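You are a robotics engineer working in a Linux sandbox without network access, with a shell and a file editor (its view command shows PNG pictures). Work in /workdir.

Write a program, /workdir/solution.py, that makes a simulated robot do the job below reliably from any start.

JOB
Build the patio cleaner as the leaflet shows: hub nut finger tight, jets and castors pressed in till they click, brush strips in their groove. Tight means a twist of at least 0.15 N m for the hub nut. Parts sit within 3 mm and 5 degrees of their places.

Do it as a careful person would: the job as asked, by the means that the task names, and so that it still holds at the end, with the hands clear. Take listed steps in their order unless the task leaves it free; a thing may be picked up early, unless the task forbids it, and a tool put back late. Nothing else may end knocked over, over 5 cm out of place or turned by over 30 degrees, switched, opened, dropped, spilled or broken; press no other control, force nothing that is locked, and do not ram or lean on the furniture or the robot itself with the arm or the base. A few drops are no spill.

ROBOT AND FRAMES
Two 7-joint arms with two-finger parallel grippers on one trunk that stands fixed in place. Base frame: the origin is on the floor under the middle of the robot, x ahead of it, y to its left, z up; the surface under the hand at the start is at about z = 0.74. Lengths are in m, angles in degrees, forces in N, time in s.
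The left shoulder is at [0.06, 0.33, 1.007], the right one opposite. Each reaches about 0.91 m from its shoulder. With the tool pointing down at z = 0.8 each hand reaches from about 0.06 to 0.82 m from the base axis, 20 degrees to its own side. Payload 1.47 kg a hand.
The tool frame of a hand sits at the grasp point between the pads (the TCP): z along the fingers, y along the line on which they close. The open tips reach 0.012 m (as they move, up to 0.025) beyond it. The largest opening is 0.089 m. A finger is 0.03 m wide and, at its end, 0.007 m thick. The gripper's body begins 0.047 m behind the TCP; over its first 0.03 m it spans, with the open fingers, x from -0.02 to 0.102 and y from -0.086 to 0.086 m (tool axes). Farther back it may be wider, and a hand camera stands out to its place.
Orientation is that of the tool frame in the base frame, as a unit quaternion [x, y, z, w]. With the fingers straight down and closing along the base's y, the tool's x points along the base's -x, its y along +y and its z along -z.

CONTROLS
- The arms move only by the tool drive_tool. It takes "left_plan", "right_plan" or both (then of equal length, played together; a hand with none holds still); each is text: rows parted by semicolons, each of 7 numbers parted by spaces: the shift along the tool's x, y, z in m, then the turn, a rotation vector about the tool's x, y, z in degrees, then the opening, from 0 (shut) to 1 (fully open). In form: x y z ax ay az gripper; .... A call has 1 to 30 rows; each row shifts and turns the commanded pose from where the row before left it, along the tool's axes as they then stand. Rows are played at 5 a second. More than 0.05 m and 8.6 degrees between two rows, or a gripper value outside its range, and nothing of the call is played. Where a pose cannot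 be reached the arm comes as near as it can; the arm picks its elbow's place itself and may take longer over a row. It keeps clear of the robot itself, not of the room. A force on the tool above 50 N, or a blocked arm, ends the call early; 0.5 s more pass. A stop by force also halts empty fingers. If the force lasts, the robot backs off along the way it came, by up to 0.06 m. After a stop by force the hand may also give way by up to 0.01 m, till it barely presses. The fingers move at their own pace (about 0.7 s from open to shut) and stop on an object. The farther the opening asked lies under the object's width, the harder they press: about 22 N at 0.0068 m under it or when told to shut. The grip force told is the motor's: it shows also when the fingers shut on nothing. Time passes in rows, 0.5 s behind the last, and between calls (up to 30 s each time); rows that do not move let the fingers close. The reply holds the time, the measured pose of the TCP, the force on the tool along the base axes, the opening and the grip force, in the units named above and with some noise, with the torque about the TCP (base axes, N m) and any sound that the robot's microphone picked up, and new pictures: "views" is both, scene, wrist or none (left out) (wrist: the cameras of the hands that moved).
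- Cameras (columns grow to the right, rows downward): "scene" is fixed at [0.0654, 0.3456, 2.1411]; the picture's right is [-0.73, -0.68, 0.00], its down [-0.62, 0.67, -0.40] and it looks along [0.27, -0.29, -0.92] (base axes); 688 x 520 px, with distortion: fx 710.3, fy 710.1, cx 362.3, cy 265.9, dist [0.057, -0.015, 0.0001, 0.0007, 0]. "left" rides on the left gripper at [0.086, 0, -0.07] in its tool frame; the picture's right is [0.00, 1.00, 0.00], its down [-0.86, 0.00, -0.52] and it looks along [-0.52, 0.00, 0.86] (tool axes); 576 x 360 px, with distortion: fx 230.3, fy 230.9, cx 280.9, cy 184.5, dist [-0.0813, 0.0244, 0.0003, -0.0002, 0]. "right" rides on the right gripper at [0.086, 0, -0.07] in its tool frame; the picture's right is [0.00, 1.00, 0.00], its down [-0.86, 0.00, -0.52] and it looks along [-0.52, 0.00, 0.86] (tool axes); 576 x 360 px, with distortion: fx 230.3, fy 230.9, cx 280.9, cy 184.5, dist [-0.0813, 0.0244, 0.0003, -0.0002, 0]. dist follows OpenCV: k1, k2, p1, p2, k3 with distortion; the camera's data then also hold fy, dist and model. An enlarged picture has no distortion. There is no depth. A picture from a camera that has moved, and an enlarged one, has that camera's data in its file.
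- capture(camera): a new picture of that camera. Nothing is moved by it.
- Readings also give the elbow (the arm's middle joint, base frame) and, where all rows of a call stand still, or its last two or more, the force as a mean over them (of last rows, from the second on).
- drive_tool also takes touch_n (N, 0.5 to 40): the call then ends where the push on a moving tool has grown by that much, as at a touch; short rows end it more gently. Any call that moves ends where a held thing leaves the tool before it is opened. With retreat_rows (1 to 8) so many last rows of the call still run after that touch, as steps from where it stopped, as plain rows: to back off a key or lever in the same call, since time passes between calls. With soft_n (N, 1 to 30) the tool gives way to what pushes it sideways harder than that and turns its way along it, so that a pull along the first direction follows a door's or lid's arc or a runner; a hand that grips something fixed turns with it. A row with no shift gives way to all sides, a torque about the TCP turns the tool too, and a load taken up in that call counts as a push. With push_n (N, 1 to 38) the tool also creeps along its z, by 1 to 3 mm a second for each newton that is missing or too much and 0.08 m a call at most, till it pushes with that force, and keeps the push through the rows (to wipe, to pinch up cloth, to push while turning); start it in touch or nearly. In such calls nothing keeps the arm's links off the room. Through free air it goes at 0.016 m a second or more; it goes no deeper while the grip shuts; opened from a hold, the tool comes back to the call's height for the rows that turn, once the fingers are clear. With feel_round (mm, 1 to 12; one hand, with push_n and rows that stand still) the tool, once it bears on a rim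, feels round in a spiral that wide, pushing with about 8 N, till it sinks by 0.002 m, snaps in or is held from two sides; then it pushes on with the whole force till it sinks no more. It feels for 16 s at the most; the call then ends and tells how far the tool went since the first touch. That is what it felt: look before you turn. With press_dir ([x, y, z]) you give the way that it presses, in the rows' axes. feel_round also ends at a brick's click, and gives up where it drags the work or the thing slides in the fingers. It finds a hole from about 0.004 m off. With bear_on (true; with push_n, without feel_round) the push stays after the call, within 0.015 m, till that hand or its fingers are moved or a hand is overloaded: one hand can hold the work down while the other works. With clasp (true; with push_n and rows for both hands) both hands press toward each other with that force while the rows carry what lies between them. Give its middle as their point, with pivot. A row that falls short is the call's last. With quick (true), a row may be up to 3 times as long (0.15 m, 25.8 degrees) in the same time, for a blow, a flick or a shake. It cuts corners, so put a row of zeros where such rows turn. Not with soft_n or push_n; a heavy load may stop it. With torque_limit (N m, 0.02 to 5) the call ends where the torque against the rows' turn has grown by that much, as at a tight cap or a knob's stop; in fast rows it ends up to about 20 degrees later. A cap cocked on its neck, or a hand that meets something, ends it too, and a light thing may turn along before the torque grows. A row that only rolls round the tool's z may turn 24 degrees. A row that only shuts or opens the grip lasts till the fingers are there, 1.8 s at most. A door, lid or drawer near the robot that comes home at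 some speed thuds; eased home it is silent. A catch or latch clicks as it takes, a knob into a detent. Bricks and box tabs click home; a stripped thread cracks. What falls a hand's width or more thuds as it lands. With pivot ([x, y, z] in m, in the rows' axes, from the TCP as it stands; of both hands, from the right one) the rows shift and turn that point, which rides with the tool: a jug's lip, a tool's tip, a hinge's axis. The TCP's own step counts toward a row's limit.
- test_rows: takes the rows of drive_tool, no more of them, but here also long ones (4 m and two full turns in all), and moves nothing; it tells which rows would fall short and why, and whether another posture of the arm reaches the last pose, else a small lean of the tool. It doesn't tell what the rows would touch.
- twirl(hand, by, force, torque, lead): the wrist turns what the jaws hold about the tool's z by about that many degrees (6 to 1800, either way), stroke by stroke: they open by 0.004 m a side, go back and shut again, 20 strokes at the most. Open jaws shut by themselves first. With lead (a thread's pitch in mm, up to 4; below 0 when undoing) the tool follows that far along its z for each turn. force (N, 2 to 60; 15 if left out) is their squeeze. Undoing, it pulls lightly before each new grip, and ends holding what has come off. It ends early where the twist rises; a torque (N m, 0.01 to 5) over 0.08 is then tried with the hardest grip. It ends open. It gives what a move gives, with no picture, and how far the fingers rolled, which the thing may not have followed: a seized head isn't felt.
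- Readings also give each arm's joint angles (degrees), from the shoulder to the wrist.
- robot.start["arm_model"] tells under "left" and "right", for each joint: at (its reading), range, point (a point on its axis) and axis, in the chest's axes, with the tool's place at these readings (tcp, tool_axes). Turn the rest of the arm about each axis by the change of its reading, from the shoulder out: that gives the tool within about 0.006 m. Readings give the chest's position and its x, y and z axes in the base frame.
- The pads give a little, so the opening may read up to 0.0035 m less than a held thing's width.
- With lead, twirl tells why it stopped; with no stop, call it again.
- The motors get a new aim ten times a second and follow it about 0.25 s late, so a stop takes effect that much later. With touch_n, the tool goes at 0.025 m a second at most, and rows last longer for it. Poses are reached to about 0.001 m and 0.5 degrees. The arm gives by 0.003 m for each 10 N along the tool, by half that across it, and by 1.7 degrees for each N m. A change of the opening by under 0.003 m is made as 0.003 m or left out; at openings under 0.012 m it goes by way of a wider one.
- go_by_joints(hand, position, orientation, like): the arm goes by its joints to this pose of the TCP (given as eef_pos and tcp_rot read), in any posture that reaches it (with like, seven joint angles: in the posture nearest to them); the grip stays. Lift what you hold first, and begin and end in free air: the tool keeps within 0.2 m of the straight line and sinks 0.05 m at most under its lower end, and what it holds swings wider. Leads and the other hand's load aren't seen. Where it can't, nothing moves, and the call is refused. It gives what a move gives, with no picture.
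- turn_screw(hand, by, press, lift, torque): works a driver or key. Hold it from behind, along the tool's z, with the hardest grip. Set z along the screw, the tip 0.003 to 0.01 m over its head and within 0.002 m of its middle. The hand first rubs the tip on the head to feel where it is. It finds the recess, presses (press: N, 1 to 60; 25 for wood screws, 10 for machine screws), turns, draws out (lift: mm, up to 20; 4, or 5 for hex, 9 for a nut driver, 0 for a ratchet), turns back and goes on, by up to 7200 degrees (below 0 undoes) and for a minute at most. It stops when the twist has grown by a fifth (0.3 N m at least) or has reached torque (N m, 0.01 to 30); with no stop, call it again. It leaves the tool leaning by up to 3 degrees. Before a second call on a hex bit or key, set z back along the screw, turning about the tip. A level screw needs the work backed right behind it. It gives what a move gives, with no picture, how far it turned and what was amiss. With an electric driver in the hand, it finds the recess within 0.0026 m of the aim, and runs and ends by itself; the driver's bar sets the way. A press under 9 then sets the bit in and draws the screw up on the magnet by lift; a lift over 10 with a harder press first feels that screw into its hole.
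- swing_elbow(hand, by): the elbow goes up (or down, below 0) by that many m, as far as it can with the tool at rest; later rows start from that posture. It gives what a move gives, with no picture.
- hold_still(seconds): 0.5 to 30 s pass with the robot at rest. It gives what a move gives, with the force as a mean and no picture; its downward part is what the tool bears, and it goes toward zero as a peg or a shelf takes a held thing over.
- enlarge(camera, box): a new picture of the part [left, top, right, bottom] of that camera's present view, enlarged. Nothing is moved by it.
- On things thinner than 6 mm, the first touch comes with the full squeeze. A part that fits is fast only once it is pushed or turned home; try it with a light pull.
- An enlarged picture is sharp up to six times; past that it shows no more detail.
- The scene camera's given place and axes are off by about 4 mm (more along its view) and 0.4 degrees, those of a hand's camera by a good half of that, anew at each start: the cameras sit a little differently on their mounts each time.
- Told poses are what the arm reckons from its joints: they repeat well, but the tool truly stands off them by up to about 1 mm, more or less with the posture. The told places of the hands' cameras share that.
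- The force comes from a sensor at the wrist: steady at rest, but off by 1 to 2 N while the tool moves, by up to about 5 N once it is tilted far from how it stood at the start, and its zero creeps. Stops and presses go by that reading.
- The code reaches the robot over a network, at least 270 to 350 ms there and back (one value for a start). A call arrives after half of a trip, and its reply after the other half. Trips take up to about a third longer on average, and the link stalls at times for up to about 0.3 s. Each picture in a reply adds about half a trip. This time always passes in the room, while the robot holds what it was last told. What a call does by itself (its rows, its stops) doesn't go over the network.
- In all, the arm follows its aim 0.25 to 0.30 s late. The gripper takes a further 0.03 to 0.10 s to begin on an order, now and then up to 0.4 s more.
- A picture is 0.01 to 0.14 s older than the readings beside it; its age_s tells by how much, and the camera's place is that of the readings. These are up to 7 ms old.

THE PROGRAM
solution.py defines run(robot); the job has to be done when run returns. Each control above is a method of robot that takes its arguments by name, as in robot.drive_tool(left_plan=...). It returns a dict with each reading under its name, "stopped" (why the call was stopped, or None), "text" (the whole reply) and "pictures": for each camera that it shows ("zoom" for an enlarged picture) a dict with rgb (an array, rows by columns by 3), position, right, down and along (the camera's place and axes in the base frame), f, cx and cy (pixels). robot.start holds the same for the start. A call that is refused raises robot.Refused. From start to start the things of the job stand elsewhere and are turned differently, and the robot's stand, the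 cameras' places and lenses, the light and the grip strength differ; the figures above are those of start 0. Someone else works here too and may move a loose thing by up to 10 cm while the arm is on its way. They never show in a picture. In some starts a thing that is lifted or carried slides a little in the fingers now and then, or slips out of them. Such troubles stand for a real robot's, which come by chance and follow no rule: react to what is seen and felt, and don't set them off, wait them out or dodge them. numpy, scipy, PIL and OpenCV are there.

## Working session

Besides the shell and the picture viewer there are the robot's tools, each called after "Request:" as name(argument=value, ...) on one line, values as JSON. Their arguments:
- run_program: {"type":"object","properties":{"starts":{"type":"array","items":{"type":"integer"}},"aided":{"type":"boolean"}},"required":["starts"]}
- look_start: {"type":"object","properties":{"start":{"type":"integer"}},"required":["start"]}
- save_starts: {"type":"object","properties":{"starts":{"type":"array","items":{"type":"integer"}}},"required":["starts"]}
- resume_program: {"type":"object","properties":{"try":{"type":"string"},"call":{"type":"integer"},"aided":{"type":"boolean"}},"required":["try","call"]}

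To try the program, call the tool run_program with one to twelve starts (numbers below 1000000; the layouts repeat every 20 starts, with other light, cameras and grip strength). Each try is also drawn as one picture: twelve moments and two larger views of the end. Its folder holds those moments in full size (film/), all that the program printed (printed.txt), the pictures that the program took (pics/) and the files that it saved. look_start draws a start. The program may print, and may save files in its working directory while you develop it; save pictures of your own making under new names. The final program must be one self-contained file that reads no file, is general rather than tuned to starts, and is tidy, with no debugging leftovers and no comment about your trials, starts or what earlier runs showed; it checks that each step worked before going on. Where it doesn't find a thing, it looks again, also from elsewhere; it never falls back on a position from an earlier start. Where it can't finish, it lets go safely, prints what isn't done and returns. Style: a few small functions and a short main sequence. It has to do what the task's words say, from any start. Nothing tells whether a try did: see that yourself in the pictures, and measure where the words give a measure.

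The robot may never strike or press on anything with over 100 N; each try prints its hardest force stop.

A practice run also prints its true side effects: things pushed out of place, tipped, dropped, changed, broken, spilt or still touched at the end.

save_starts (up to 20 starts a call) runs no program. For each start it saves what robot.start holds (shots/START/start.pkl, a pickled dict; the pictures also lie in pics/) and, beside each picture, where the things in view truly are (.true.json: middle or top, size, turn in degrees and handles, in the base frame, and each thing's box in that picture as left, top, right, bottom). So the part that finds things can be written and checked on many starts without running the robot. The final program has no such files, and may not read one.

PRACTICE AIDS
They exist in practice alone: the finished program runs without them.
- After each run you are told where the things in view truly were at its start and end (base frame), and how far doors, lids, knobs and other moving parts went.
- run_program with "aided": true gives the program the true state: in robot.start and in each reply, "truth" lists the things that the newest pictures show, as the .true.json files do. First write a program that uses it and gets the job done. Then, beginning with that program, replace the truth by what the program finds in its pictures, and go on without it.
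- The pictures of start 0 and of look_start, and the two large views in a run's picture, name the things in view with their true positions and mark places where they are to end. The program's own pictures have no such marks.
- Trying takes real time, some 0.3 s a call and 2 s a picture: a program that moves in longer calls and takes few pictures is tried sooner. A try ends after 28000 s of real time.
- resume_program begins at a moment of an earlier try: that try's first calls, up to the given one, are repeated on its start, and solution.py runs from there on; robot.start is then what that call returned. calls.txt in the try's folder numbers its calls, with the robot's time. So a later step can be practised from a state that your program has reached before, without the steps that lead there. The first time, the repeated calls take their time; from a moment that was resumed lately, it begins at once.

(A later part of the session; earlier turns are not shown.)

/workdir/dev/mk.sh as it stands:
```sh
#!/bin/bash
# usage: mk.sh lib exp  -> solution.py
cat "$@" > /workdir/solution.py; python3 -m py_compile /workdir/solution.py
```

```bash
cd /workdir && cat src/e_hand.py src/f_plan.py
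```

```text
# ---------------------------------------------------------------- the hands

UPPER_ARM, FOREARM, WRIST_OFFSET, TOOL_LENGTH, FULL_OPENING = 297.7, 351.2, 76, 246.8, 89


def downward(yaw):
    """The tool pointing down, with its camera toward this azimuth."""
    return turn('z', yaw) @ turn('x', 180)


def lean(pose):
    return swing(-UP, pose[:3, 2])


def heading(pose):
    """The yaw that a tool would have if it were set upright by the shortest way."""
    return np.degrees(np.arctan2(pose[..., 1, 0] + pose[..., 0, 1], pose[..., 0, 0] - pose[..., 1, 1]))


def fingertips(width):
    """How far the fingers reach beyond the TCP at an opening."""
    return np.sqrt(55 ** 2 - (width / 2 - 9) ** 2) - 30


def corner_angle(a, b, opposite):
    return np.arccos((a * a + b * b - opposite * opposite) / (2 * a * b))


class Hand:
    """One arm with its gripper and camera.

    The aim is the pose that it was last told to take. A held part has its pose in the tool's frame.
    """

    def __init__(self, robot, side):
        self.robot, self.side, self.sign = robot, side, 1 if side == 'left' else -1
        self.shoulder = np.array([60, 330 * self.sign, 1007])
        self.rest = shift(230, 530 * self.sign, 1030) @ downward(45 * self.sign)
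        self.lens, self.mount, self.grey = robot.start['pictures'][side], MOUNT, None
        self.held, self.clicked, self.setbacks = None, False, []
        self.note(robot.start)
        self.aim, self.opening = self.pose, self.width

    def note(self, reply):
        self.reply, self.width = reply, 1000 * reply[self.side + '_grip_width']
        self.angles = np.array(reply[self.side + '_joint angles'])
        self.clicked |= 'heard: snap' in reply['text'] or 'heard: click' in reply['text']
        self.pose = frame(Rotation.from_quat(reply[self.side + '_tcp_rot']).as_matrix(),
                          1000 * np.array(reply[self.side + '_eef_pos']))
        if self.width < 2:
            self.held = None

    def send(self, control, **arguments):
        """Uses a control of the robot and notes the reply; tells whether the call ran to its end."""
        try:
            self.note(getattr(self.robot, control)(**arguments))
        except self.robot.Refused:
            return False
        return not self.reply['stopped'] and 'out of reach' not in self.reply['text']

    def posture(self, poses):
        """The joint angles that reach poses with the elbow upright, and the wrist's place from the shoulder."""
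        axis = poses[..., :3, 2]
        flange = poses[..., :3, 3] - self.shoulder - TOOL_LENGTH * axis
        hinge = unit(np.cross(flange, axis))
        for _ in range(5):
            wrist = flange + WRIST_OFFSET * np.cross(hinge, axis)
            span = np.clip(length(wrist), 60, UPPER_ARM + FOREARM - 1)
            bearing, polar = np.radians(azimuth(wrist)), np.arccos(unit(wrist)[..., 2])
            upper = polar - corner_angle(UPPER_ARM, span, FOREARM) - 0.177
            lower = polar + corner_angle(FOREARM, span, UPPER_ARM) + 0.223
            forearm = np.stack([np.sin(lower) * np.cos(bearing), np.sin(lower) * np.sin(bearing), np.cos(lower)], -1)
            hinge = unit(np.cross(forearm, axis))
        twist, bend, roll = (np.arctan2((np.cross(a, b) * pivot).sum(-1), (a * b).sum(-1)) for a, b, pivot in (
            (np.cross(UP, forearm), hinge, forearm), (forearm, axis, hinge), (hinge, -poses[..., :3, 1], axis)))
        angles = np.stack([bearing, upper, 0 * upper, lower - upper, twist, bend, roll], -1)
        return np.degrees(angles) * np.resize([-self.sign, 1], 7), wrist

    def effort(self, poses):
        """How awkward poses are for the arm; infinite where they are out of its safe reach."""
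        angles, wrist = self.posture(poses)
        twist, bend, roll = np.abs(np.moveaxis(angles, -1, 0)[4:])
        slant = angle_between(poses[..., :3, 2], -UP)
        reach, ahead = length(wrist), wrist[..., 0]
        from_other_arm = np.hypot(ahead - 40, np.maximum(self.sign * wrist[..., 1] + 630, 0))
        margins = np.array([(638 - reach) / 40, (reach - 150) / 40, (ahead - 80) / 50, (from_other_arm - 240) / 40,
                            (120 - twist) / 50, (bend - 12) / 10, (155 - roll) / 30, (73 - slant) / 5])
        effort = (slant / 25) ** 2 + slant / 30 + (roll / 90) ** 2 + 4 * (np.maximum(1 - margins, 0) ** 2).sum(0)
        for pose in self.setbacks:
            effort += 8 * np.all(np.abs(poses - pose)[..., :2, :] < (0.3, 0.3, 0.3, 12), (-2, -1))
        return np.where(margins.min(0) > 0, effort, np.inf)

    def winding(self, pose, angles):
        """A pose's heading, counted on past half a turn where these joint angles have wound the wrist so far."""
        bearing = azimuth(pose[:3, 3] - TOOL_LENGTH * pose[:3, 2] - self.shoulder)
        rough = bearing + self.sign * (angles[4] * np.cos(np.radians(angles[5])) + angles[6])
        return rough + wrap(heading(pose) - rough)

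    def route(self, goals, stride=45, angle=8.3):
        """Poses in small steps from the aim through the goals, by ways that the wrist has room for."""
        poses, yaw = [self.aim], self.winding(self.aim, self.angles)
        for goal in goals:
            start, roll = poses[-1], wrap(heading(goal) - yaw)
            if abs(roll) > 20:
                roll = self.winding(goal, self.posture(goal)[0]) - yaw
            a, b, path = lean(start), lean(goal), goal[:3, 3] - start[:3, 3]
            midway = (a + b) / 2 * (a @ b > 0)
            tilt = 2 * max(length(a - midway), length(b - midway))
            for share in np.linspace(0, 1, 2 + int(max(length(path) / stride, (tilt + abs(roll)) / angle)))[1:]:
                leaning = midway + abs(2 * share - 1) * ((a if share < 0.5 else b) - midway)
                poses.append(nudge(np.r_[start[:3, 3] + share * path, leaning]) @ downward(yaw + share * roll))
            yaw += roll
        return poses[1:]

    def plan(self, poses):
        steps = [difference(np.eye(4), inverse(a) @ b) for a, b in zip([self.aim, *poses], poses)]
        rows = [(*step[:3] / 1000, *step[3:], self.opening / FULL_OPENING) for step in steps]
        return {self.side + '_plan': '; '.join(' '.join(f'{value:.5f}' for value in row) for row in rows)}

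    def can_reach(self, *goals):
        try:
            return 'fall short' not in self.robot.test_rows(**self.plan(self.route(goals, 600, 45)))['text']
        except self.robot.Refused:
            return False

    def drive(self, poses, **options):
        """Goes through the poses; tells whether it got to the last."""
        for first in range(0, len(poses), 30):
            if not self.send('drive_tool', **self.plan(poses[first:first + 30]), **options):
                self.aim = self.pose
                return False
            self.aim = poses[first:first + 30][-1]
        return True

    def move(self, *goals, stride=45, **options):
        return self.drive(self.route(goals, stride), **options)

    def catch_up(self):
        """Waits till the arm has caught up with its aim."""
        for _ in range(4):
            if length(difference(self.aim, self.pose)) < 2 or not self.drive([self.aim] * 2):
                break

    def call(self, control, **arguments):
        finished = self.send(control, hand=self.side, **arguments)
        self.aim = self.pose
        return finished

    def unwind(self, pose):
        """Goes by the joints to a pose high over the table, in the upright posture."""
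        self.call('go_by_joints', position=list(pose[:3, 3] / 1000), like=list(self.posture(pose)[0]),
                  orientation=list(Rotation.from_matrix(pose[:3, :3]).as_quat()))

    def grip(self, opening):
        if self.opening != min(opening, FULL_OPENING):
            self.opening = min(opening, FULL_OPENING)
            self.drive([self.aim])

    def is_parked(self):
        return length(self.aim[:3, 3] - self.rest[:3, 3]) < 20

    def holds(self, width):
        return self.opening == 0 and abs(self.width - width) < 3.5

    def push(self, force, seconds, **options):
        """Presses down; a hard push is aimed a little inward, because the arm gives outward under it."""
        way = -UP - 0.2 * (force > 10) * unit((self.aim[:3, 3] - self.shoulder) * (1, 1, 0))
        self.drive([self.aim] * round(5 * seconds), push_n=force, press_dir=list(unit(way) @ self.aim[:3, :3]), **options)
        self.aim = self.pose

    def picture(self, points):
        """An enlarged picture of the room that these points span."""
        local = apply(inverse(self.aim @ self.mount), points)
        lens, size = self.lens, np.array(self.lens['rgb'].shape[1::-1])
        matrix = np.array([[lens['f'], 0, lens['cx']], [0, lens['fy'], lens['cy']], [0, 0, 1]])
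        rays = np.c_[np.clip(local[:, :2] / np.maximum(local[:, 2:], 1), -1.4, 1.4), np.ones(len(local))]
        pixels = cv2.projectPoints(rays, np.zeros(3), np.zeros(3), matrix, np.array(lens['dist']))[0][:, 0]
        half = size / 2 * np.clip(np.max(np.ptp(pixels, axis=0) / size), 1 / 5, 1)
        middle = np.clip((pixels.min(0) + pixels.max(0)) / 2, half, size - half)
        reply = self.robot.enlarge(camera=self.side, box=[round(v) for v in np.r_[middle - half, middle + half]])
        picture = Picture(reply['pictures']['zoom'], self.mount, self.grey)
        self.aim = picture.tool
        return picture


# ---------------------------------------------------------------- room for the hand

def hull(low, high, pitch):
    return np.vstack([block(low, high, pitch), -block(np.negative(high), np.negative(low), pitch)])


def gripper_skin(opening, width):
    """Points on the gripper, and on the room that its fingers sweep as they shut to a width."""
    tip, inner, outer = fingertips(width), width / 2, opening / 2
    knuckle = hull((-26, 4, -80), (26, 88, tip - 42), 12)
    knuckle[:, 1] *= np.interp(knuckle[:, 2], (-52, tip - 42), (62 + 0.28 * opening, outer + 33)) / 88
    half = np.vstack([hull((-15, inner, tip - 15), (15, outer + 7, tip), 4),
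                      hull((-15, inner, tip - 42), (15, outer + 13, tip - 15), 9), knuckle,
                      hull((-58, 6, -150), (44, 51, -72), 18), hull((38, 5, -112), (118, 24, -52), 12),
                      hull((-72, 14, -330), (72, 72, -145), 36)])
    half = np.unique(half.round(2), axis=0)
    return np.vstack([half, half * (1, -1, 1)])


def release_skin(width):
    """The room that the gripper needs to let go of a part, less a little where the pads lie on it."""
    return gripper_skin(width + 8, width + 4)


def loaded_skin(hand):
    skin = gripper_skin(hand.width, hand.width)
    return np.vstack([skin, hand.held.cloud[::5]]) if hand.held else skin


class Room:
    """The heights of everything on the table, grown sideways by several margins."""
    COSTS = {1: np.inf, 2: 5, 4: 1.5, 8: 0.5}

    def __init__(self, world):
        points, heights = world.obstacles(), world.floor.copy()
        np.maximum.at(heights.ravel(), self.cells(points), points[:, 2].astype(np.float32))
        heights = cv2.morphologyEx(heights, cv2.MORPH_CLOSE, np.ones((5, 5)))
        discs = [cv2.getStructuringElement(cv2.MORPH_ELLIPSE, (2 * margin + 1,) * 2) for margin in self.COSTS]
        self.heights = [cv2.dilate(heights, disc).ravel() for disc in discs]

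    @staticmethod
    def cells(points):
        x, y = np.rint(points[..., 0]).clip(0, 1099), np.rint(points[..., 1] + 800).clip(0, 1599)
        return (1600 * x + y).astype(int)

    def tightness(self, poses, skin, lift=1.3):
        """A cost for each pose that grows as the skin nears things sideways; infinite where it meets them."""
        points = np.einsum('nij,mj->nmi', poses[:, :3, :3], skin, optimize=True) + poses[:, None, :3, 3]
        cells, lowest = self.cells(points), points[..., 2] - lift
        return np.sum([np.where((heights[cells] > lowest).any(1), cost, 0)
                       for heights, cost in zip(self.heights, self.COSTS.values())], 0)

    def burden(self, hand, poses, skin, lift=1.3):
        """The effort and the tightness of poses together."""
        costs = hand.effort(poses).ravel()
        for chunk in np.array_split(np.flatnonzero(costs < np.inf), 1 + len(costs) // 300):
            costs[chunk] += self.tightness(poses.reshape(-1, 4, 4)[chunk], skin, lift)
        return costs.reshape(poses.shape[:-2])

    def gaps(self, height):
        """For each cell, how far it is from anything higher than this."""
        return ndimage.distance_transform_edt(self.heights[0].reshape(1100, 1600) < height).ravel()

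    def hides(self, target, offsets):
        """Whether something stands in the line of sight from these offsets to the target."""
        rays = target + unit(offsets)[:, None] * np.arange(30, 150, 4)[:, None]
        return (self.heights[-1][self.cells(rays)] > rays[..., 2]).any(1)


def way_to(hand, room, goal):
    """A route up, across and down to a pose, no higher than it has to be."""
    skin = loaded_skin(hand)
    for height in range(860, 1100, 20):
        corners = [raised(pose, max(height - pose[2, 3], 0)) for pose in (hand.aim, goal)]
        across = hand.route(corners, 20)[len(hand.route(corners[:1], 20)) - 1:]
        if not room.tightness(np.array(across), skin, 12).any():
            break
    return hand.route([*corners, goal]) + [goal] * 2


def travel(hand, world, goal):
    """Goes to a pose, once more from a fresh posture if the arm gets tangled; tells whether it got there."""
    room, held = Room(world), hand.held
    for _ in range(2):
        if hand.drive(way_to(hand, room, goal)) and np.abs(hand.angles - hand.posture(goal)[0])[4:].max() < 90:
            if hand.reply[hand.side + '_elbow'][2] < 1.15:
                hand.send('swing_elbow', hand=hand.side, by=0.3)
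            hand.catch_up()
            return True
        if hand.held is not held:
            return False
        hand.move(raised(hand.aim, max(0, 930 - hand.aim[2, 3])))
        outward = (hand.aim[:3, 3] - hand.shoulder) * (1, 1, 0)
        hand.unwind(shift(*hand.shoulder + 400 * unit(outward)) @ downward(azimuth(outward)))
    hand.setbacks.append(goal)
    return False


def view_pose(target, offset, yaw):
    """The tool's pose that has its camera at an offset from the target, and the target clear of the fingers."""
    sight = apply(downward(yaw) @ turn('y', -18), UP)
    return shift(*target + offset) @ rotation(swing(sight, -offset)) @ downward(yaw) @ shift(*-MOUNT[:3, 3])


def go_to_view(hand, world, target, offset, yaws, dislike=lambda offsets: 0):
    """Takes the camera to an offset from the target, or as near to that as the arm and the room allow."""
    detours = np.mgrid[-240:241:60, -240:241:60, :1].reshape(3, -1).T
    offsets = offset + np.repeat(detours[length(detours) < 260], len(yaws), 0)
    poses = np.array([view_pose(target, eye, yaw) for eye, yaw in zip(offsets, itertools.cycle(yaws))])
    costs = (length(offsets - offset) / 15 + np.abs(wrap(heading(poses) - heading(hand.aim))) / 90
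             + Room(world).burden(hand, poses, loaded_skin(hand), 25) + dislike(offsets))
    if costs.min() < np.inf:
        travel(hand, world, poses[costs.argmin()])


def middle_of(points):
    return (points.min(0) + points.max(0)) / 2


def one_view(hand, world, points, offset, yaws=range(-135, 136, 45)):
    go_to_view(hand, world, middle_of(points), offset, yaws)
    return hand.picture(points)


def two_views(hand, world, *subjects):
    """For each subject (some points), two close pictures from well apart, with a free sight of the first."""
    target, room, views = middle_of(subjects[0]), Room(world), []

    def dislike(offsets):
        return 15 * (room.hides(target, offsets) + sum(length(target + offsets - view[0].eye) < 110 for view in views))

    for side in np.array([75, -75]) * (1 if hand.aim[1, 3] > target[1] else -1):
        go_to_view(hand, world, target, np.array([0, side, 200]), range(-135, 136, 45), dislike)
        views.append([hand.picture(points) for points in subjects])
    return list(zip(*views))


# ---------------------------------------------------------------- ways to hold and to place a part

# For each kind: the height and width at which it is gripped; how far over its seat it meets the deck, and is let go.
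GRIPPED = {'bearing': (5, 32), 'sleeve': (5, 22.2), 'bar': (7, 29.2), 'nut': (6, 28.2),
           'jet': (7, 17.8), 'castor': (11, 25.6), 'strip': (21, 7.6)}
ENTRY = {'bearing': (48, 5), 'sleeve': (38, 2), 'bar': (28, 2), 'nut': (11, 8.8),
         'jet': (10.3, 4.5), 'castor': (14.5, 4), 'strip': (7.3, 0)}
# Where the pads can lie on a part: how far off their middle, how far past it with their tips, and the risk of that.
PADS = np.array([(side, depth, (side / 8) ** 2 + (8 - depth) / 4 + 6 * (depth < 3) + 20 * (abs(side) > 10))
                 for side in (0, -5, 5, -10, 10, -14, 14) for depth in (8, 5.5, 3, 1)])
Way = collections.namedtuple('Way', 'cost hand start end width opening to_seat', defaults=[True])


def release_poses(world, kind):
    spins = range(0, 360, {'strip': 360, 'bar': 180}.get(kind, 15))
    poses = [world.deck @ seat @ turn('z', spin) for seat in world.free_seats(kind) for spin in spins]
    return raised(np.reshape(poses, (-1, 4, 4)), ENTRY[kind][1])


def pinches(part):
    """Kinds of grip, the best first: the width, and frames in the part whose y axis the fingers close along."""
    height, width = GRIPPED[part.kind]
    up, (bottom, top) = part.pose[2, :3], np.percentile(part.shape.cloud[:, 2], (0, 100))
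    spots = [along_arc(angle) for angle in ((0, -10, 10, -20, 20, -33, 33) if part.kind == 'strip' else (0,))]
    endwise = top - bottom, [spot @ shift(0, 0, (top + bottom) / 2) @ turn('x', roll)
                             for spot in spots[:1] + spots[5:] for roll in (90, -90)]
    if part.kind in LONG:
        across = [spot @ shift(0, 0, height) @ turn('z', yaw) for spot in spots[:5] for yaw in (0, 180)]
        return [(width, across), endwise]
    spins = [turn('z', azimuth(up) + yaw) for yaw in range(0, 360, 15)]
    stem = [(9.5, [shift(0, 0, bottom + 4) @ spin for spin in spins])] if part.kind in LYING else []
    return [(width, [shift(0, 0, height) @ spin for spin in spins]), endwise, *stem]


def grasp_poses(part, width, frames):
    """Tool poses that pinch the part at these frames, and a cost for each that grows with the risk of a slip."""
    steepest = 30 if part.kind in LONG or part.pose[2, 2] > 0.95 else 70
    tip, cloud, poses, costs = fingertips(width), part.cloud[::4], [], []
    offsets = np.array([shift(side, 0, depth - tip) for side, depth, _ in PADS])
    askew = np.abs([(part.pose @ pinch)[2, 1] for pinch in frames])
    for pinch, slope in zip(frames, askew):
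        _, across, _, middle = (part.pose @ pinch)[:3].T
        along = unit(across * across[2] - UP)
        for slant in range(-steepest, steepest + 1, 10) if slope < min(askew.min() + 0.3, 0.75) else ():
            centred = frame(np.c_[np.cross(across, along), across, along], middle) @ turn('y', slant)
            x, y, z = apply(inverse(centred), cloud).T
            fouled = (np.abs(y) > width / 2 + 3) & (np.abs(x - PADS[:, :1]) < 17) & (z < PADS[:, 1:2] + 2)
            poses.extend(centred @ offsets)
            costs.extend(np.where(fouled.any(1), np.inf, abs(pinch[0, 3]) / 20 + 4 * slope + PADS[:, 2]))
    return np.reshape(poses, (-1, 4, 4)), np.array(costs)


def grasps(hand, room, part, pinch, daring):
    """The poses for a kind of grip that a hand has room for, the best first, with their openings and costs."""
    (width, _), (poses, risks), plays = pinch, grasp_poses(part, *pinch), np.array([10, 6.5, 3.5])
    poses, risks = poses[risks < daring], risks[risks < daring]
    costs = np.array([risks + (10 - play) / 2 + room.burden(hand, poses, gripper_skin(width + play, width)) for play in plays])
    best = np.argsort(costs.min(0))[:np.isfinite(costs).any(0).sum()]
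    return poses[best], width + plays[costs.argmin(0)[best]], costs.min(0)[best]


def transfers(hand, room, part, pinch, daring, targets, surcharges=0):
    """A few easy ways for a hand to take a part to one of the target poses with a kind of grip."""
    starts, openings, costs = (values[:120000 // len(targets)] for values in grasps(hand, room, part, pinch, daring))
    ends = (targets[None] @ (inverse(part.pose) @ starts)[:, None]).reshape(-1, 4, 4)
    totals = (costs[:, None] + hand.effort(ends).reshape(-1, len(targets)) + surcharges).ravel()
    skin, ways = release_skin(pinch[0]), []
    totals[room.tightness(ends, skin[ConvexHull(skin).vertices]) == np.inf] = np.inf
    order = np.argsort(totals)[:min(8000, np.isfinite(totals).sum())]
    for chunk in np.array_split(order, 1 + len(order) // 400):
        if len(ways) < 6:
            totals[chunk] += room.tightness(ends[chunk], skin)
            ways += [Way(totals[i], hand, starts[i // len(targets)], ends[i], pinch[0], openings[i // len(targets)])
                     for i in chunk[np.argsort(totals[chunk])][:60:10] if totals[i] < np.inf]
    return ways


def pushers():
    """Poses of the shut fingers that reach below the origin, just behind it, and a cost for each."""
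    skin, poses, costs = gripper_skin(0, 0), [], []
    for roll, slant, depth, aside in itertools.product(range(0, 360, 90), (0, -25, 25), (4, 7, 10), (0, -8, 8)):
        tool = turn('x', slant) @ downward(roll)
        x, y, z = apply(tool, skin).T
        low = z < z.min() + depth
        poses.append(shift(-4 - x[low].max(), aside - y[low].mean(), -depth - z.min()) @ tool)
        costs.append((12 + 2 * abs(aside)) / np.ptp(y[low]) * 4 - depth / 2)
    return np.array(poses), np.array(costs)


def shoves(hand, world, part):
    """Paths for the shut fingers that push a part into the open, and a cost for each."""
    room, (poses, risks), paths, costs = Room(world), pushers(), [], []
    gaps = room.gaps(part.cloud[:, 2].min() + 4)
    for yaw, far in itertools.product(range(0, 360, 15), (30, 60)):
        ahead = shift(*part.middle) @ turn('z', yaw)
        x, y, z = apply(inverse(ahead), part.cloud).T
        behind, top = x[np.abs(y) < 17].min(), z[np.abs(y) < 17].max()
        passed = gaps[room.cells(part.cloud + np.linspace(0, far, 7)[:, None, None] * ahead[:3, 0])]
        astray = ~world.is_open(apply(ahead, [(far + 30, 0, 0)]))
        paths.extend(np.stack([ahead @ shift(behind + step, 0, top) @ poses for step in (0, far / 2, far + 4)], 1))
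        costs.extend(risks + 200 * np.mean(passed == 0) - min(passed[-1].min(), 25) / 2 + far / 30 + 50 * astray)
    return paths, costs + room.burden(hand, np.array(paths), gripper_skin(0, 0)).mean(1)


def onward_costs(hands, world, kind, poses):
    """How hard it would be to take a part to a seat from each of these poses, which differ in place and yaw."""
    part, room, seats = Part(kind, poses[0]), Room(world), release_poses(world, kind)
    width, frames = pinches(part)[0]
    starts, risks = grasp_poses(part, width, frames)
    costs, skin = np.full(len(poses), 30.0), gripper_skin(width + 10, width)
    risks += room.tightness(starts, skin)
    best = np.arange(0, len(risks), len(PADS)) + risks.reshape(-1, len(PADS)).argmin(1)
    best = best[np.argsort(risks[best])[:30]]
    grips = inverse(part.pose) @ starts[best]
    for hand in hands:
        finishes = risks[best] + room.burden(hand, seats[None] @ grips[:, None], release_skin(width)).min(1, initial=np.inf)
        for grip, finish in zip(grips, finishes):
            if finish < 20:
                costs = np.minimum(costs, finish + room.burden(hand, poses @ grip, skin))
    return costs


def free_spots(world, part):
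    """Level places on the table with room for a part, and a cost for each."""
    spots = apply(world.board, np.mgrid[-150:111:37, -450:451:45, :1].reshape(3, -1).T)
    radius = length(part.cloud - part.middle).max()
    gaps = cKDTree(world.obstacles()[:, :2]).query(spots[:, :2])[0] - radius
    level = np.ptp([world.ground(spots + corner) for corner in around(0, radius + 5, radius + 5)], axis=0) == 0
    costs = (np.maximum(50 - gaps, 0) / 10 + length(spots - (part.middle + world.deck[:3, 3]) / 2) / 150
             + 20 * ~level + 99 * (gaps < 8) + 6 * sum(length(spots - snag) < 70 for snag in world.snags))
    spots[:, 2] = world.ground(spots)
    best = np.argsort(costs)[:45]
    return spots[best], costs[best]


def lay_downs(hands, world, part):
    """Poses from which a part, once let go, comes to lie handily for a new grip, and a cost for each."""
    def tilted(angle, drop=0):
        pose = turn('x', angle) @ turn('z', 90 - azimuth(part.pose[2, :3]))
        cloud = apply(pose, part.shape.cloud)
        return shift(*-cloud.mean(0)[:2], 0.5 + drop - cloud[:, 2].min()) @ pose

    home = LYING.get(part.kind, 0)
    off = angle_between(part.pose[:3, 2], UP) - home
    releases = [(tilted(home), 0), (tilted(home + off), abs(off) / 4)]
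    releases += [(tilted(home + np.copysign(angle, off), drop), angle / 10 + drop / 2)
                 for angle in (22, 29) for drop in (0, 5, 10) if angle < abs(off)]
    spots, costs = free_spots(world, part)
    places = np.array([shift(*spot) @ turn('z', yaw) for spot in spots for yaw in range(0, 360, 30)])
    costs = np.repeat(costs, 12) + onward_costs(hands, world, part.kind, places @ tilted(home, -1.2))
    best = np.argsort(costs)[:480 // len(releases)]
    return (np.vstack([places[best] @ pose for pose, _ in releases]),
            np.concatenate([costs[best] + cost for _, cost in releases]))
```

```bash
cd /workdir && cat src/g_job.py
```

```text
def choose_way(hands, world, part, attempt):
    """The easiest way to take a part to a seat, or else to a place from which it can be taken there."""
    room, seats, daring = Room(world), release_poses(world, part.kind), 40 if attempt % 3 == 2 else 20
    ways = [way for hand in hands for way in transfers(hand, room, part, pinches(part)[0], daring, seats)]
    if all(way.cost > 12 for way in ways):
        places, costs = lay_downs(hands, world, part)
        ways += [way._replace(to_seat=False) for hand in hands for rank, pinch in enumerate(pinches(part))
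                 for way in transfers(hand, room, part, pinch, daring, places, costs + 4 + 2 * attempt + 3 * rank)]
    for way in sorted(ways, key=lambda way: way.cost + way.hand.is_parked()):
        take_turn(way.hand, world)
        if way.hand.can_reach(raised(way.start, 90), way.start, raised(way.start, 90), raised(way.end, 60), way.end):
            return way


def hardship(hand, world, poses):
    """How hard poses are for a hand that has to open a little in them."""
    return hand.effort(poses) + np.minimum(Room(world).tightness(poses, release_skin(hand.width)), 50)


def fingertips_on(hand, world, point, slants):
    """The easiest pose of the tool with its fingertips on a point."""
    outward = shift(*point) @ turn('z', azimuth(point - hand.shoulder))
    poses = np.array([outward @ turn('y', -slant) @ downward(roll) @ shift(0, 0, -fingertips(hand.width))
                      for slant in slants for roll in range(-90, 91, 30)])
    return poses[hardship(hand, world, poses).argmin()]


# ---------------------------------------------------------------- looking around

def park(hand, world):
    if not hand.is_parked():
        travel(hand, world, hand.rest)
        hand.unwind(hand.rest)


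def take_turn(hand, world):
    """Parks the other hand; on a hand's first turn, its camera is calibrated on the deck."""
    park(hand.other, world)
    if hand.grey is None:
        bearing, deck = azimuth(world.deck[:3, 3] - hand.shoulder), around(world.deck[:3, 3] + 40 * UP, 100, 100)
        pictures = [one_view(hand, world, deck, apply(turn('z', bearing + roll), (out, 0, 250)), [bearing + roll])
                    for roll, out in ((-100, 80), (0, -30), (100, 80))]
        hand.mount, hand.grey, world.deck = calibrate(pictures, world.deck)
        if hand.other.grey is None:
            world.lay_out(world.deck)


def find_workplace(hand):
    """Finds the deck and the leaflet, from one place after another; None if they don't show."""
    for x, y in ((520, 0), (480, 80), (560, -80)):
        target = np.array([x, y, BOARD])
        hand.unwind(view_pose(target, np.array([-40, 60, 450]), -20))
        deck, clear = find_deck(hand.picture(around(target, 170, 240)))
        if clear > 0.3:
            world = World(deck)
            take_turn(hand, world)
            beyond = around(deck[:3, 3] + (240, 0, 70), 110, 290, 60)
            picture = one_view(hand, world, beyond, np.array([-270, 60 + y, 340]), [-10])
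            world.leaflet, clear = find_leaflet(picture, world.deck)
            if clear > 0.35:
                return world


def take_turn_at(hands, world, place):
    """Gives the turn to the hand that is nearer to a place, with its fingers out of its camera's way."""
    hand = min(hands, key=lambda hand: length(place - hand.shoulder) + 60 * hand.is_parked())
    take_turn(hand, world)
    hand.grip(FULL_OPENING)
    return hand


def scan(hands, world, places, sideways=0):
    """Looks for the missing kinds of parts on a patch of the table round each place."""
    for place in places:
        offset = (world.deck[:3, 3] - place) * (0.25, 0.1, 0) + (0, sideways, 330)
        picture = one_view(take_turn_at(hands, world, place), world, around(place, 110, 185), offset, [0])
        world.add(find_parts([picture], world, [kind for kind in STANCES if world.lacks(kind)]))


def survey(hands, world, sideways):
    """Looks over the whole table; what is seen now counts for more than what was seen before."""
    world.phantoms = []
    world.doubt(world.loose)
    patches = [(x, y, 0) for y, way in ((300, 1), (0, -1), (-300, 1)) for x in (-120, 50, 220)[::way]]
    scan(hands, world, apply(world.board, patches), sideways)


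def search_round(hands, world, place):
    world.doubt([part for part in world.loose if length(part.place - place) < 150])
    scan(hands, world, [np.array([place[0] + step, place[1], BOARD]) for step in (60, -60)])


def room_of(points, margin):
    return np.vstack([points[::7] + corner for corner in around(0, margin, margin)])


def inspect(hand, world, part):
    """The part as two close views show it; None if it isn't there."""
    pictures, = two_views(hand, world, room_of(part.cloud, 12))
    found = [refine(pictures, world, part.kind, part.pose), *find_parts(pictures, world, [part.kind])]
    return max((other for other in found if other.quality > 0.38 and length(other.middle - part.middle) < 25),
               key=lambda other: other.quality, default=None)


def deck_room(world):
    return apply(world.deck, np.vstack([DECK.cloud[::40], around(58 * UP, 6, 6)]))


def follow_deck(world, pictures, span):
    """Brings the poses of the deck and of the bar on it up to date; tells whether the deck was about where expected."""
    shape, yaws = world.deck_shape(), 3 * np.arange(-span, span + 1)
    guess, _ = fit(pictures, shape, world.deck, (3, 3, 1, 0.1, 0.1, 1), span=4 + span)
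    pose, clear = spin_fit(pictures, shape, guess, yaws)
    if clear < 0.3:
        return False
    world.deck = shift(*pose[:2, 3], np.clip(pose[2, 3], BOARD - 1.5, BOARD + 1.5)) @ turn('z', azimuth(pose[:3, 0]))
    for bar in [part for part in world.built if part.kind == 'bar']:
        pose, _ = spin_fit(pictures, bar.shape, world.deck @ bar.pose, yaws)
        spin = turn('z', azimuth(pose[:3, 0]) - azimuth((world.deck @ bar.pose)[:3, 0]))
        for part in world.built:
            if part.kind in ('bar', 'jet'):
                part.pose = spin @ part.pose
    return True


def refind_deck(hand, world):
    for height in (260, 330, 420):
        picture = one_view(hand, world, around(world.deck[:3, 3], height / 2, height / 2), np.array([-30, 0, height]))
        if follow_deck(world, [picture], 8):
            break
        pose, clear = find_deck(picture, azimuth(world.deck[:3, 0]))
        if clear > 0.3:
            world.deck = pose


def look_at_seat(hand, world, part):
    """A part that was put on a seat, as it shows there now."""
    before = inverse(world.deck) @ part.pose
    hand.grip(FULL_OPENING)
    for _ in range(3):
        seat = world.seat_of(Part(part.kind, world.deck @ before))
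        clouds = np.vstack([apply(pose, part.shape.cloud) for pose in (seat, world.deck @ before)])
        close, wide = two_views(hand, world, room_of(clouds, 14), deck_room(world))
        if not follow_deck(world, wide, 8):
            refind_deck(hand, world)
        elif length((world.seat_of(Part(part.kind, world.deck @ before)) - seat)[:3, 3]) < 12:
            break
    seat = world.seat_of(Part(part.kind, world.deck @ before))
    guesses = [seat @ turn('z', yaw) for yaw in (range(-30, 31, 3) if part.kind == 'bar' else (0,))]
    guesses += [raised(seat, 4), world.deck @ before]
    return Part(part.kind, *best_of(fit(close, part.shape, guess, (2, 3), span=2) for guess in guesses))


def measure_held(hand):
    """Brings the pose of the held part up to date, as it may have slid in the fingers."""
    part, pivot = hand.held, (fingertips(hand.width) - 6) * UP
    pictures = [hand.picture(apply(hand.aim, room_of(part.cloud, 6))).from_tool()]
    if part.kind == 'strip':
        doubt, motions = (1, 0.3, 1, 0.5, 0.5, 1.5), [turn('z', yaw) for yaw in np.arange(-4.5, 5, 1.5)]
        part.pose, _ = best_of(judge(pictures, part.shape, about(pivot, motion) @ part.pose, doubt) for motion in motions)
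    else:
        doubt, span, pitches = (2, 0.3, 2, 1.5, 4, 2), 3 * (part.kind != 'bar'), np.arange(-15, 16, 5)
        fits = [fit(pictures, part.shape, about(pivot, turn('y', pitch)) @ part.pose, doubt, span) for pitch in pitches]
        pose, _ = best_of((pose, clear - abs(pitch) / 1000) for (pose, clear), pitch in zip(fits, pitches))
        part.pose, _ = fit(pictures, part.shape, pose, doubt, reaches=(0.8, 0.5, 0.4))


# ---------------------------------------------------------------- handling

def let_go(hand, back=0):
    """Opens the fingers a little and draws them out, sideways off a strip's end; gives the part as it was held."""
    aside = hand.held.middle[0] * (hand.width > 20)
    part, hand.held = Part(hand.held.kind, hand.aim @ hand.held.pose), None
    hand.grip(hand.width + 8)
    clear = hand.aim @ (shift(-45 * np.sign(aside), 0, 0) if abs(aside) > 30 else shift(0, 0, -back))
    hand.move(clear, raised(clear, 15), stride=6)
    hand.move(raised(hand.aim, 40))
    return part


def pick(hand, world, part, way):
    """Takes a part, if it still lies where it was seen."""
    hand.grip(way.width + 14)
    if not travel(hand, world, raised(way.start, 45)):
        return
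    pose, clear = fit([hand.picture(room_of(part.cloud, 6))], part.shape, part.pose, (1, 1, 0.4, 0.5, 0.5, 2), span=2)
    if clear < 0.35:
        return
    goal = pose @ inverse(part.pose) @ way.start
    hand.grip(way.opening)
    hand.move(raised(goal, 28))
    if hand.move(goal, stride=4, touch_n=4) or hand.aim[2, 3] < goal[2, 3] + 2:
        hand.grip(0)
    if hand.holds(way.width):
        hand.held = Part(part.kind, inverse(hand.aim) @ pose)
        hand.move(raised(hand.aim, 12), stride=6)
    else:
        hand.setbacks.append(goal)
        hand.grip(way.opening)
        hand.move(raised(hand.aim, 50), stride=10)


def shove(hand, world, part):
    """Pushes a part that can't be gripped where it is; gives it as it should then lie."""
    paths, costs = shoves(hand, world, part)
    start, _, end = paths[costs.argmin()]
    hand.grip(0)
    if costs.min() == np.inf or not travel(hand, world, raised(start, 35)):
        return Part(part.kind, part.pose, 0.1)
    if hand.move(start, stride=4, touch_n=3):
        hand.move(end, stride=4, touch_n=6)
    pushed = (hand.aim - start)[:3, 3] * (0.9, 0.9, 0)
    hand.move(raised(hand.aim, 40))
    hand.setbacks.append(start)
    return Part(part.kind, shift(*pushed) @ part.pose)


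def lay_down(hand, world):
    """Lays the held part where it is handy for a new grip; gives it as it should then lie, or None if it is lost."""
    targets, extra = lay_downs((hand, hand.other), world, Part(hand.held.kind, hand.aim @ hand.held.pose))
    ends = targets @ inverse(hand.held.pose)
    end = ends[np.argmin(extra + hardship(hand, world, ends))]
    travel(hand, world, raised(end, 30))
    if hand.held:
        hand.move(raised(end, -12 * (hand.held.kind == 'strip')), stride=2, touch_n=3)
    if hand.held:
        part = let_go(hand, 25)
        return Part(part.kind, world.rested(part))


def line_up(hand, world):
    """Brings the held part over a free seat; gives the tool's pose for letting it go, or None."""
    kind, measured = hand.held.kind, False
    rise = ENTRY[kind][0] - ENTRY[kind][1] + 15
    for _ in range(6):
        ends = release_poses(world, kind) @ inverse(hand.held.pose)
        changes = np.array([length(difference(hand.aim, raised(end, rise))) for end in ends])
        costs = hardship(hand, world, ends) + measured * np.minimum(changes, 30) / 5
        best = costs.argmin()
        if costs[best] >= 50:
            return None
        if measured and changes[best] < 10:
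            return ends[best]
        measured = travel(hand, world, raised(ends[best], rise))
        if not hand.holds(GRIPPED[kind][1]):
            return None
        measure_held(hand)
        if apply(hand.aim, MOUNT[:3, 3])[2] > BOARD + 110 and not follow_deck(world, [hand.picture(deck_room(world))], 0):
            refind_deck(hand, world)
            measured = False
        if not hand.held:
            return None


def lower_in(hand, end, may_feel):
    """Lowers the held part onto its seat, pushing and then feeling round if it catches; tells whether it went in."""
    kind = hand.held.kind
    depth = ENTRY[kind][0] - ENTRY[kind][1]
    hand.drive(hand.route([raised(end, depth + 4)]) + [raised(end, depth + 4)])
    hand.move(raised(end, -2 * (kind in ('nut', 'strip'))), stride=2, touch_n=4 if kind == 'nut' else 6)
    if hand.held and hand.aim[2, 3] > end[2, 3] + 2:
        hand.push(8, min(1 + (hand.aim - end)[2, 3] / 6, 6))
    if hand.held and hand.aim[2, 3] > end[2, 3] + 2 and may_feel:
        hand.push(8, 1, feel_round=3)
    return hand.aim[2, 3] < end[2, 3] + max(2, depth - 8)


def put_in(hand, world):
    """Puts the held part on a seat; gives it as it was let go there, or None."""
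    for attempt in range(3):
        end = line_up(hand, world) if hand.held else None
        if end is None:
            return None
        if lower_in(hand, end, attempt > 0 or hand.held.kind != 'strip') and hand.held:
            return let_go(hand)
        hand.move(raised(hand.aim, 15), stride=5)


def screw_down(hand, world, nut):
    """Runs the nut down the spindle; tells whether it came tight."""
    width = GRIPPED['nut'][1]
    hand.grip(width + 10)
    pose = fingertips_on(hand, world, nut.place + 4.5 * UP, (0,))
    if not travel(hand, world, raised(pose, 25)):
        return False
    hand.move(pose, stride=4, touch_n=4)
    hand.grip(0)
    for _ in range(5 * hand.holds(width)):
        if not hand.call('twirl', by=720, force=15, torque=0.25, lead=1.5):
            break
    tight = 'torque asked for' in str(hand.reply['stopped'])
    hand.grip(width + 14)
    hand.move(raised(hand.aim, 50))
    return tight


def press_home(hand, world, part):
    """Presses with the shut fingertips on top of a part, harder and harder; tells whether it clicked."""
    hand.grip(0)
    hand.clicked = False
    top = np.r_[part.place[:2], world.seat_of(part)[2, 3] + part.shape.cloud[:, 2].max()]
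    pose = fingertips_on(hand, world, top, (0, 10, 20))
    if not travel(hand, world, raised(pose, 15)):
        return False
    hand.move(pose, stride=3, touch_n=3)
    for force in (14, 19, 24, 30, 36):
        if not hand.clicked and hand.aim[2, 3] > pose[2, 3] - 9:
            hand.push(force, 1.4)
    hand.move(raised(hand.aim, 30))
    return hand.clicked


def is_seated(world, part, height=2.2, tilt=4.5):
    """Whether a part is on a free seat, no more than this much too high and tilted."""
    offset = part.place - world.seat_of(part)[:3, 3]
    return (part.quality > 0.35 and length(offset[:2]) < 4 and -3 < offset[2] < height
            and angle_between(part.pose[:3, 2], UP) < (2 if part.kind == 'strip' else tilt))


def secure(hand, world, part):
    """Makes a part fast on its seat and checks it; gives it back if it is still loose."""
    fast = part.kind == 'nut' and screw_down(hand, world, part) or part.kind in LYING and press_home(hand, world, part)
    seen = look_at_seat(hand, world, part)
    if fast or part.kind != 'nut' and is_seated(world, seen):
        world.built.append(Part(part.kind, inverse(world.deck) @ (seen.pose if part.kind == 'bar' else world.seat_of(seen))))
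    return seen if seen.quality > 0.35 else None


# ---------------------------------------------------------------- the job

def fetch(hand, world, part, way):
    """Picks a part up and takes it to a seat or to a handier place; gives it as it then lies, if that is known."""
    pick(hand, world, part, way)
    if not hand.held:
        world.doubt([part])
        return part
    if way.to_seat and (seated := put_in(hand, world)):
        return secure(hand, world, seated)
    world.snags.append(part.middle)
    return hand.held and lay_down(hand, world)


def handle(hands, world, sighted, attempt):
    """Takes the next step toward building in a part."""
    hand, lacking = take_turn_at(hands, world, sighted.place), world.lacks(sighted.kind)
    part = inspect(hand, world, sighted)
    world.loose.remove(sighted)
    if part is None:
        world.phantoms.append(sighted)
        return search_round(hands, world, sighted.place)
    if is_seated(world, part, *((12, 10) if part.kind in ('nut', *LYING) and attempt % 3 else ())):
        part = secure(hand, world, part)
    elif way := choose_way(hands, world, part, attempt):
        hand, part = way.hand, fetch(way.hand, world, part, way)
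    else:
        part = shove(hand, world, part)
    if world.lacks(sighted.kind) == lacking:
        world.add([part] if part else [])
        if not part or part.quality < 0.4:
            search_round(hands, world, part.place if part else hand.aim[:3, 3])


def install(hands, world, kind):
    """Builds in one more part of a kind; tells whether that worked."""
    lacking = world.lacks(kind)
    for attempt in range(14):
        known = [part for part in world.loose if part.kind == kind]
        if known:
            handle(hands, world, known[0], attempt)
        else:
            survey(hands, world, (0, 70, -70)[attempt % 3])
        if world.lacks(kind) < lacking:
            return True
    return False


def run(robot):
    left, right = hands = Hand(robot, 'left'), Hand(robot, 'right')
    left.other, right.other = right, left
    right.unwind(right.rest)
    world = find_workplace(left)
    if world is None:
        return print('Not done: anything, as the deck and the leaflet were not found.')
    if not all(install(hands, world, kind) for kind in COUNTS for _ in range(COUNTS[kind])):
        print('Not done:', ', '.join(f'{world.lacks(kind)} x {kind}' for kind in COUNTS if world.lacks(kind)))
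    for hand in hands:
        park(hand, world)
```

```bash
cd /workdir && cat dev/wrap.py dev/trace.py dev/tight.py dev/sum.py dev/lg.sh; ls runs | tail -30
```

```text
# ======== dev wrapper
import pickle, time, builtins
np.set_printoptions(precision=1, suppress=True, linewidth=220)
LOG = open('log.txt', 'w')
def log(*a):
    builtins.print('%6.1f' % (SPY[0].t if SPY else 0), *a, file=LOG, flush=True)
SPY = []
MID = {'castor': (0, 0, 6), 'jet': (0, 0, 1.5), 'bearing': (0, 0, 5), 'sleeve': (0, 0, 5), 'nut': (0, 0, 6.5), 'bar': (0, 0, 8), 'strip': (0, -12.3, 15.5), 'deck': (0, 0, 29)}
PLAIN = ('eef_pos', 'tcp_rot', 'ft_force', 'torque', 'grip_width', 'gripper_force', 'joint angles', 'elbow')
class Spy:
    def __init__(s, robot):
        s.r, s.start, s.Refused, s.n, s.k, s.t, s.truth = robot, robot.start, robot.Refused, 0, 0, 0, []
        SPY.append(s)
    def __getattr__(s, name):
        def f(**kw):
            try: r = getattr(s.r, name)(**kw)
            except s.Refused as e: log('   REFUSED', name, e); raise
            s.n += 1; s.t = r.get('t', s.t) or s.t
            if name == 'enlarge':
                s.k += 1; s.truth = r.get('truth') or []; r['pictures']['zoom']['truth'] = s.truth; r['pictures']['zoom']['k'] = s.k
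                return r
            side = kw.get('hand') or ('left' if 'left_plan' in kw else 'right')
            extra = ['touched' if 'changed by as much' in l else l[:150] for l in r['text'].split('\n') if not l.startswith(('chest', 't:')) and l.split(':')[0].split('_', 1)[-1] not in PLAIN and 'joints allow' not in l and 'mean force' not in l and 'stops so far' not in l and 'every row is in reach' not in l]
            opts = {k: v for k, v in kw.items() if 'plan' not in k and k not in ('hand', 'press_dir', 'position', 'like', 'orientation')}
            if name == 'test_rows':
                if extra: log('   #%d test_rows' % s.n, extra[:1])
            elif (extra or opts) and name != 'swing_elbow':
                log('   #%d %s %s' % (s.n, side[0], name if name != 'drive_tool' else ''), opts, np.array(r[side + '_eef_pos']) * 1000, 'w%.1f' % (r[side + '_grip_width'] * 1000), 'F', np.array(r[side + '_ft_force']), 'q', np.round(r[side + '_joint angles']).astype(int), extra)
            return r
        return f
def versus(kind, pose, truth=None):
    c = apply(pose, MID[kind]); T = [t for t in (SPY[0].truth if truth is None else truth) if kind in t['name']]
    if not T: return '%s %s (no truth)' % (kind, c)
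    t = min(T, key=lambda t: length(np.array(t['centre']) * 1000 - c))
    return '%s %s err %s tilt %.0f/%d yaw %.1f/%.1f' % (kind, c.round().astype(int), c - np.array(t['centre']) * 1000, angle_between(pose[:3, 2], UP), t['tilt'], azimuth(pose[:3, 0]), t['yaw'])
_init = Picture.__init__
def _pinit(s, data, mount=MOUNT, grey=None):
    _init(s, data, mount, grey); s.truth = data.get('truth'); s.k = data.get('k')
    d = {k: v for k, v in data.items()}; d['mount'], d['grey'] = mount, grey
    pickle.dump(d, open('z%03d.pkl' % s.k, 'wb'))
Picture.__init__ = _pinit
def keep(name, **kw): pickle.dump(kw, open(name + '.pkl', 'wb'))


_PREV = {}
def trace(name, show):
    f = globals()[name]
    def g(*a, **k):
        t0 = time.process_time(); _PREV[name + '_in'] = copy.copy(getattr(a[0], 'held', None)); r = f(*a, **k)
        try: msg = show(r, *a, **k)
        except Exception as e: msg = 'SHOWERR %r' % e
        if msg is not None: log('%s z%d #%d [%.0fs]' % (name, SPY[0].k, SPY[0].n, time.process_time() - t0), msg)
        return r
    globals()[name] = g
def state(world): return dict(deck=world.deck, board=world.board, leaflet=world.leaflet, loose=[(p.kind, p.pose, p.quality) for p in world.loose], built=[(p.kind, p.pose, p.quality) for p in world.built])
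def _toolstr(h, T): return '%s %s lean %.0f cam%+.0f roll %.0f' % (h.side[0], T[:3, 3].round().astype(int), angle_between(T[:3, 2], -UP), np.degrees(np.arcsin(T[2, 0])), wrap(heading(T) - azimuth(T[:3, 3] - h.shoulder)))
def _insp(r, h, w, p):
    keep('insp%03d' % (SPY[0].k - 1), kind=p.kind, pose=p.pose, found=r and r.pose, **state(w))
    return 'NONE for %s %s q%.2f' % (p.kind, p.place.round(), p.quality) if r is None else '%s q%.2f' % (versus(r.kind, r.pose), r.quality)
def _fp(r, pics, w, kinds):
    if len(pics) == 1: keep('tile%03d' % pics[0].k, **state(w))
def _mh(r, h):
    g = _PREV['measure_held_in']
    keep('held%03d' % SPY[0].k, kind=g.kind, guess=g.pose, pose=h.held.pose, width=h.width)
    return '%s q%.2f slide %s' % (versus(g.kind, h.aim @ h.held.pose), _PREV['fit'][1], difference(g.pose, h.held.pose))
def _cw(r, hs, w, p, *a):
    if r is None: return 'NONE'
    return 'c%.1f %s w%.0f+%.0f in hand %s%s' % (r.cost, _toolstr(r.hand, r.start), r.width, r.opening - r.width, apply(inverse(r.start) @ p.pose, GRIPPED[p.kind][0] * UP), '' if r.to_seat else ' RELAY ' + _toolstr(r.hand, r.end))
_fit = fit
def fit(*a, **k):
    _PREV['fit'] = _fit(*a, **k); return _PREV['fit']
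trace('find_workplace', lambda r, h: r and '%s %s %.0f' % (r.deck[:2, 3], r.leaflet[:2, 3], azimuth(r.leaflet[:3, 0])))
trace('calibrate', lambda r, *a: '%s %s' % (difference(MOUNT, r[0]), versus('deck', r[2])))
trace('find_parts', _fp)
trace('scan', lambda r, h, w, *a: ' '.join('%s(%d,%d)%.2f' % (p.kind[:3], *p.place[:2], p.quality) for p in w.loose))
trace('inspect', _insp)
trace('choose_way', _cw)
trace('pick', lambda r, h, w, p, g: '%s w%.1f fit q%.2f d %s' % ('ok' if h.held else 'FAILED', h.width, _PREV['fit'][1], difference(p.pose, _PREV['fit'][0])))
trace('measure_held', _mh)
trace('follow_deck', lambda r, w, pics, *a: (keep('deck%03d' % pics[-1].k, ks=[p.k for p in pics], **state(w)), '%s %s' % (r, versus('deck', w.deck, pics[-1].truth)))[1])
trace('line_up', lambda r, h, *a: 'LOST' if r is None else _toolstr(h, r))
trace('lower_in', lambda r, h, end, *a: '%s off %s' % (r, h.aim[:3, 3] - end[:3, 3]))
trace('lay_down', lambda r, h, w: 'LOST' if r is None else '%s %s tilt %.0f %s' % (r.kind, r.place, angle_between(r.pose[:3, 2], UP), _toolstr(h, h.aim)))
trace('shove', lambda r, h, w, p: '%s from %s by %s q%.1f' % (p.kind, p.place, r.place - p.place, r.quality))
_let_go = let_go
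def let_go(hand, back=0):
    if not back or hand.held.kind not in ('strip', 'bearing'): return _let_go(hand, back)
    aside = hand.held.middle[0] * (hand.width > 20)
    part, hand.held = Part(hand.held.kind, hand.aim @ hand.held.pose), None
    def snap_(tag):
        aim = hand.aim; hand.picture(room_of(part.cloud, 15)); hand.aim = aim
        log('  release', tag, 'z%d' % SPY[0].k, _toolstr(hand, hand.pose), 'w%.1f' % hand.width, versus(part.kind, part.pose))
    snap_('before'); hand.grip(hand.width + 8); snap_('opened')
    clear = hand.aim @ (shift(-45 * np.sign(aside), 0, 0) if abs(aside) > 30 else shift(0, 0, -back))
    hand.move(clear, raised(clear, 15), stride=6); snap_('back')
    hand.move(raised(hand.aim, 40))
    return part
trace('press_home', lambda r, *a: r)
trace('screw_down', lambda r, *a: r)
trace('look_at_seat', lambda r, h, w, p: '%s q%.2f off %s %s' % (versus(r.kind, r.pose), r.quality, r.place - w.seat_of(r)[:3, 3], ['bar %.1f' % azimuth(p.pose[:3, 0]) for p in w.built if p.kind == 'bar' and r.kind == 'jet']))
trace('travel', lambda r, h, w, g: None if r else 'SHORT %s miss %s q %s' % (_toolstr(h, g), difference(g, h.pose), np.round(h.angles).astype(int)))
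def _inst(r, hs, w, k):
    _PREV['hands'], _PREV['world'] = hs, w
    keep('state%04d' % SPY[0].n, cal=[(h.mount, h.grey) for h in hs], **state(w)); return '======== %s %s' % (k, r)
trace('install', _inst)
_run = run
def run(robot):
    try: _run(Spy(robot))
    except Exception:
        import traceback; log(traceback.format_exc())
    finally:
        T = robot.capture(camera='scene').get('truth') or []
        log('END', SPY[0].n, [(t['name'].split()[-1], t['centre'], t['yaw'], t['tilt']) for t in T if 'deck' in t['name'] or 'bar' in t['name']])

_install2 = install
def install(hands, world, kind):
    r = _install2(hands, world, kind)
    if kind == 'strip' and not world.lacks('strip'):
        nut = [Part('nut', world.deck @ p.pose) for p in world.built if p.kind == 'nut'][0]
        hand = [h for h in hands if not h.is_parked()][0]
        nut = Part('nut', fit(two_views(hand, world, room_of(nut.cloud, 14))[0], nut.shape, nut.pose, (2, 1), span=2)[0])
        hand.grip(38); pose = fingertips_on(hand, world, nut.place + 4.5 * UP, (0,))
        travel(hand, world, raised(pose, 25)); hand.move(pose, stride=4, touch_n=4); hand.grip(0)
        log('TIGHTCHECK'); hand.call('twirl', by=90, force=15, torque=0.16, lead=1.5)
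        hand.grip(42); hand.move(raised(hand.aim, 50))
    return r
import sys,glob,re
for d in sorted(glob.glob(f'/workdir/runs/{sys.argv[1]}_start*'),key=lambda d:int(d.split('start')[-1])):
    L=open(d+'/log.txt').read().split('\n'); out=[]; ev=[]
    for l in L:
        t=l.split()[0].split('.')[0] if l.strip() else ''
        if 'inspect' in l and 'NONE' in l: ev.append('none@'+t)
        elif 'choose_way' in l and 'NONE' in l: ev.append('NOPLAN@'+t)
        elif ' shove ' in l: ev.append('SHOVE@'+t)
        elif 'RELAY' in l: ev.append('relay')
        elif ' pick ' in l and 'FAILED' in l: ev.append('pickfail@'+t)
        elif 'LOST' in l: ev.append('LOST@'+t)
        elif 'feel_round' in l: ev.append('f')
        elif re.search(r'(lower_in|press_home|screw_down|follow_deck) .*\] False',l): ev.append(l.split()[1]+'F@'+t)
        elif 'SHORT' in l: ev.append('short@'+t)
        elif 'blocked' in l or 'above 50' in l: ev.append('BLOCK@'+t)
        elif 'REFUSED' in l: ev.append('REFUSED@'+t)
        elif 'thud' in l: ev.append('thud@'+t)
        elif 'look_at_seat' in l: ev.append('.')
        elif '========' in l: out.append(l.split()[-2][:3]+('' if l.endswith('True') else '!FAIL')+''.join(' '+e for e in ev if ev!=['.']).replace(' .','.')); ev=[]
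        elif 'Error' in l: ev.append(l)
        elif ' END ' in l: ev.append('END %ss'%t)
    print(d.split('start')[-1]+':',' | '.join(out),ev)
#!/bin/bash
# usage: lg.sh rundir from to [width]  (robot time window)
awk -v a=$2 -v b=$3 '($1+0>=a && $1+0<=b)' /workdir/runs/$1/log.txt | sed -E "s/ +/ /g; s/ \]/]/g; s/\[ /[/g; s/ q \[[^]]*\]//; s/\{'touch_n': ([0-9]+)\}/touch\1/; s/\[0s\] //" | grep -v -E "^ ?[0-9.]+ #[0-9]+ [lr] touch[0-9]+ .*\[\]$" | cut -c1-${4:-200}
009_start13
010_start1
010_start10
010_start15
010_start16
010_start2
010_start3
010_start5
010_start8
011_start3
012_start1
012_start15
012_start8
013_start15
013_start16
014_start0
014_start1
014_start10
014_start12
014_start14
014_start15
014_start16
014_start17
014_start19
014_start3
014_start5
014_start8
015_start14
016_start14
017_start14
```

```bash
cd /workdir && dev/mk.sh src/[a-g]_*.py dev/wrap.py dev/trace.py && wc solution.py
```

```text
 1612 10516 82970 solution.py
```

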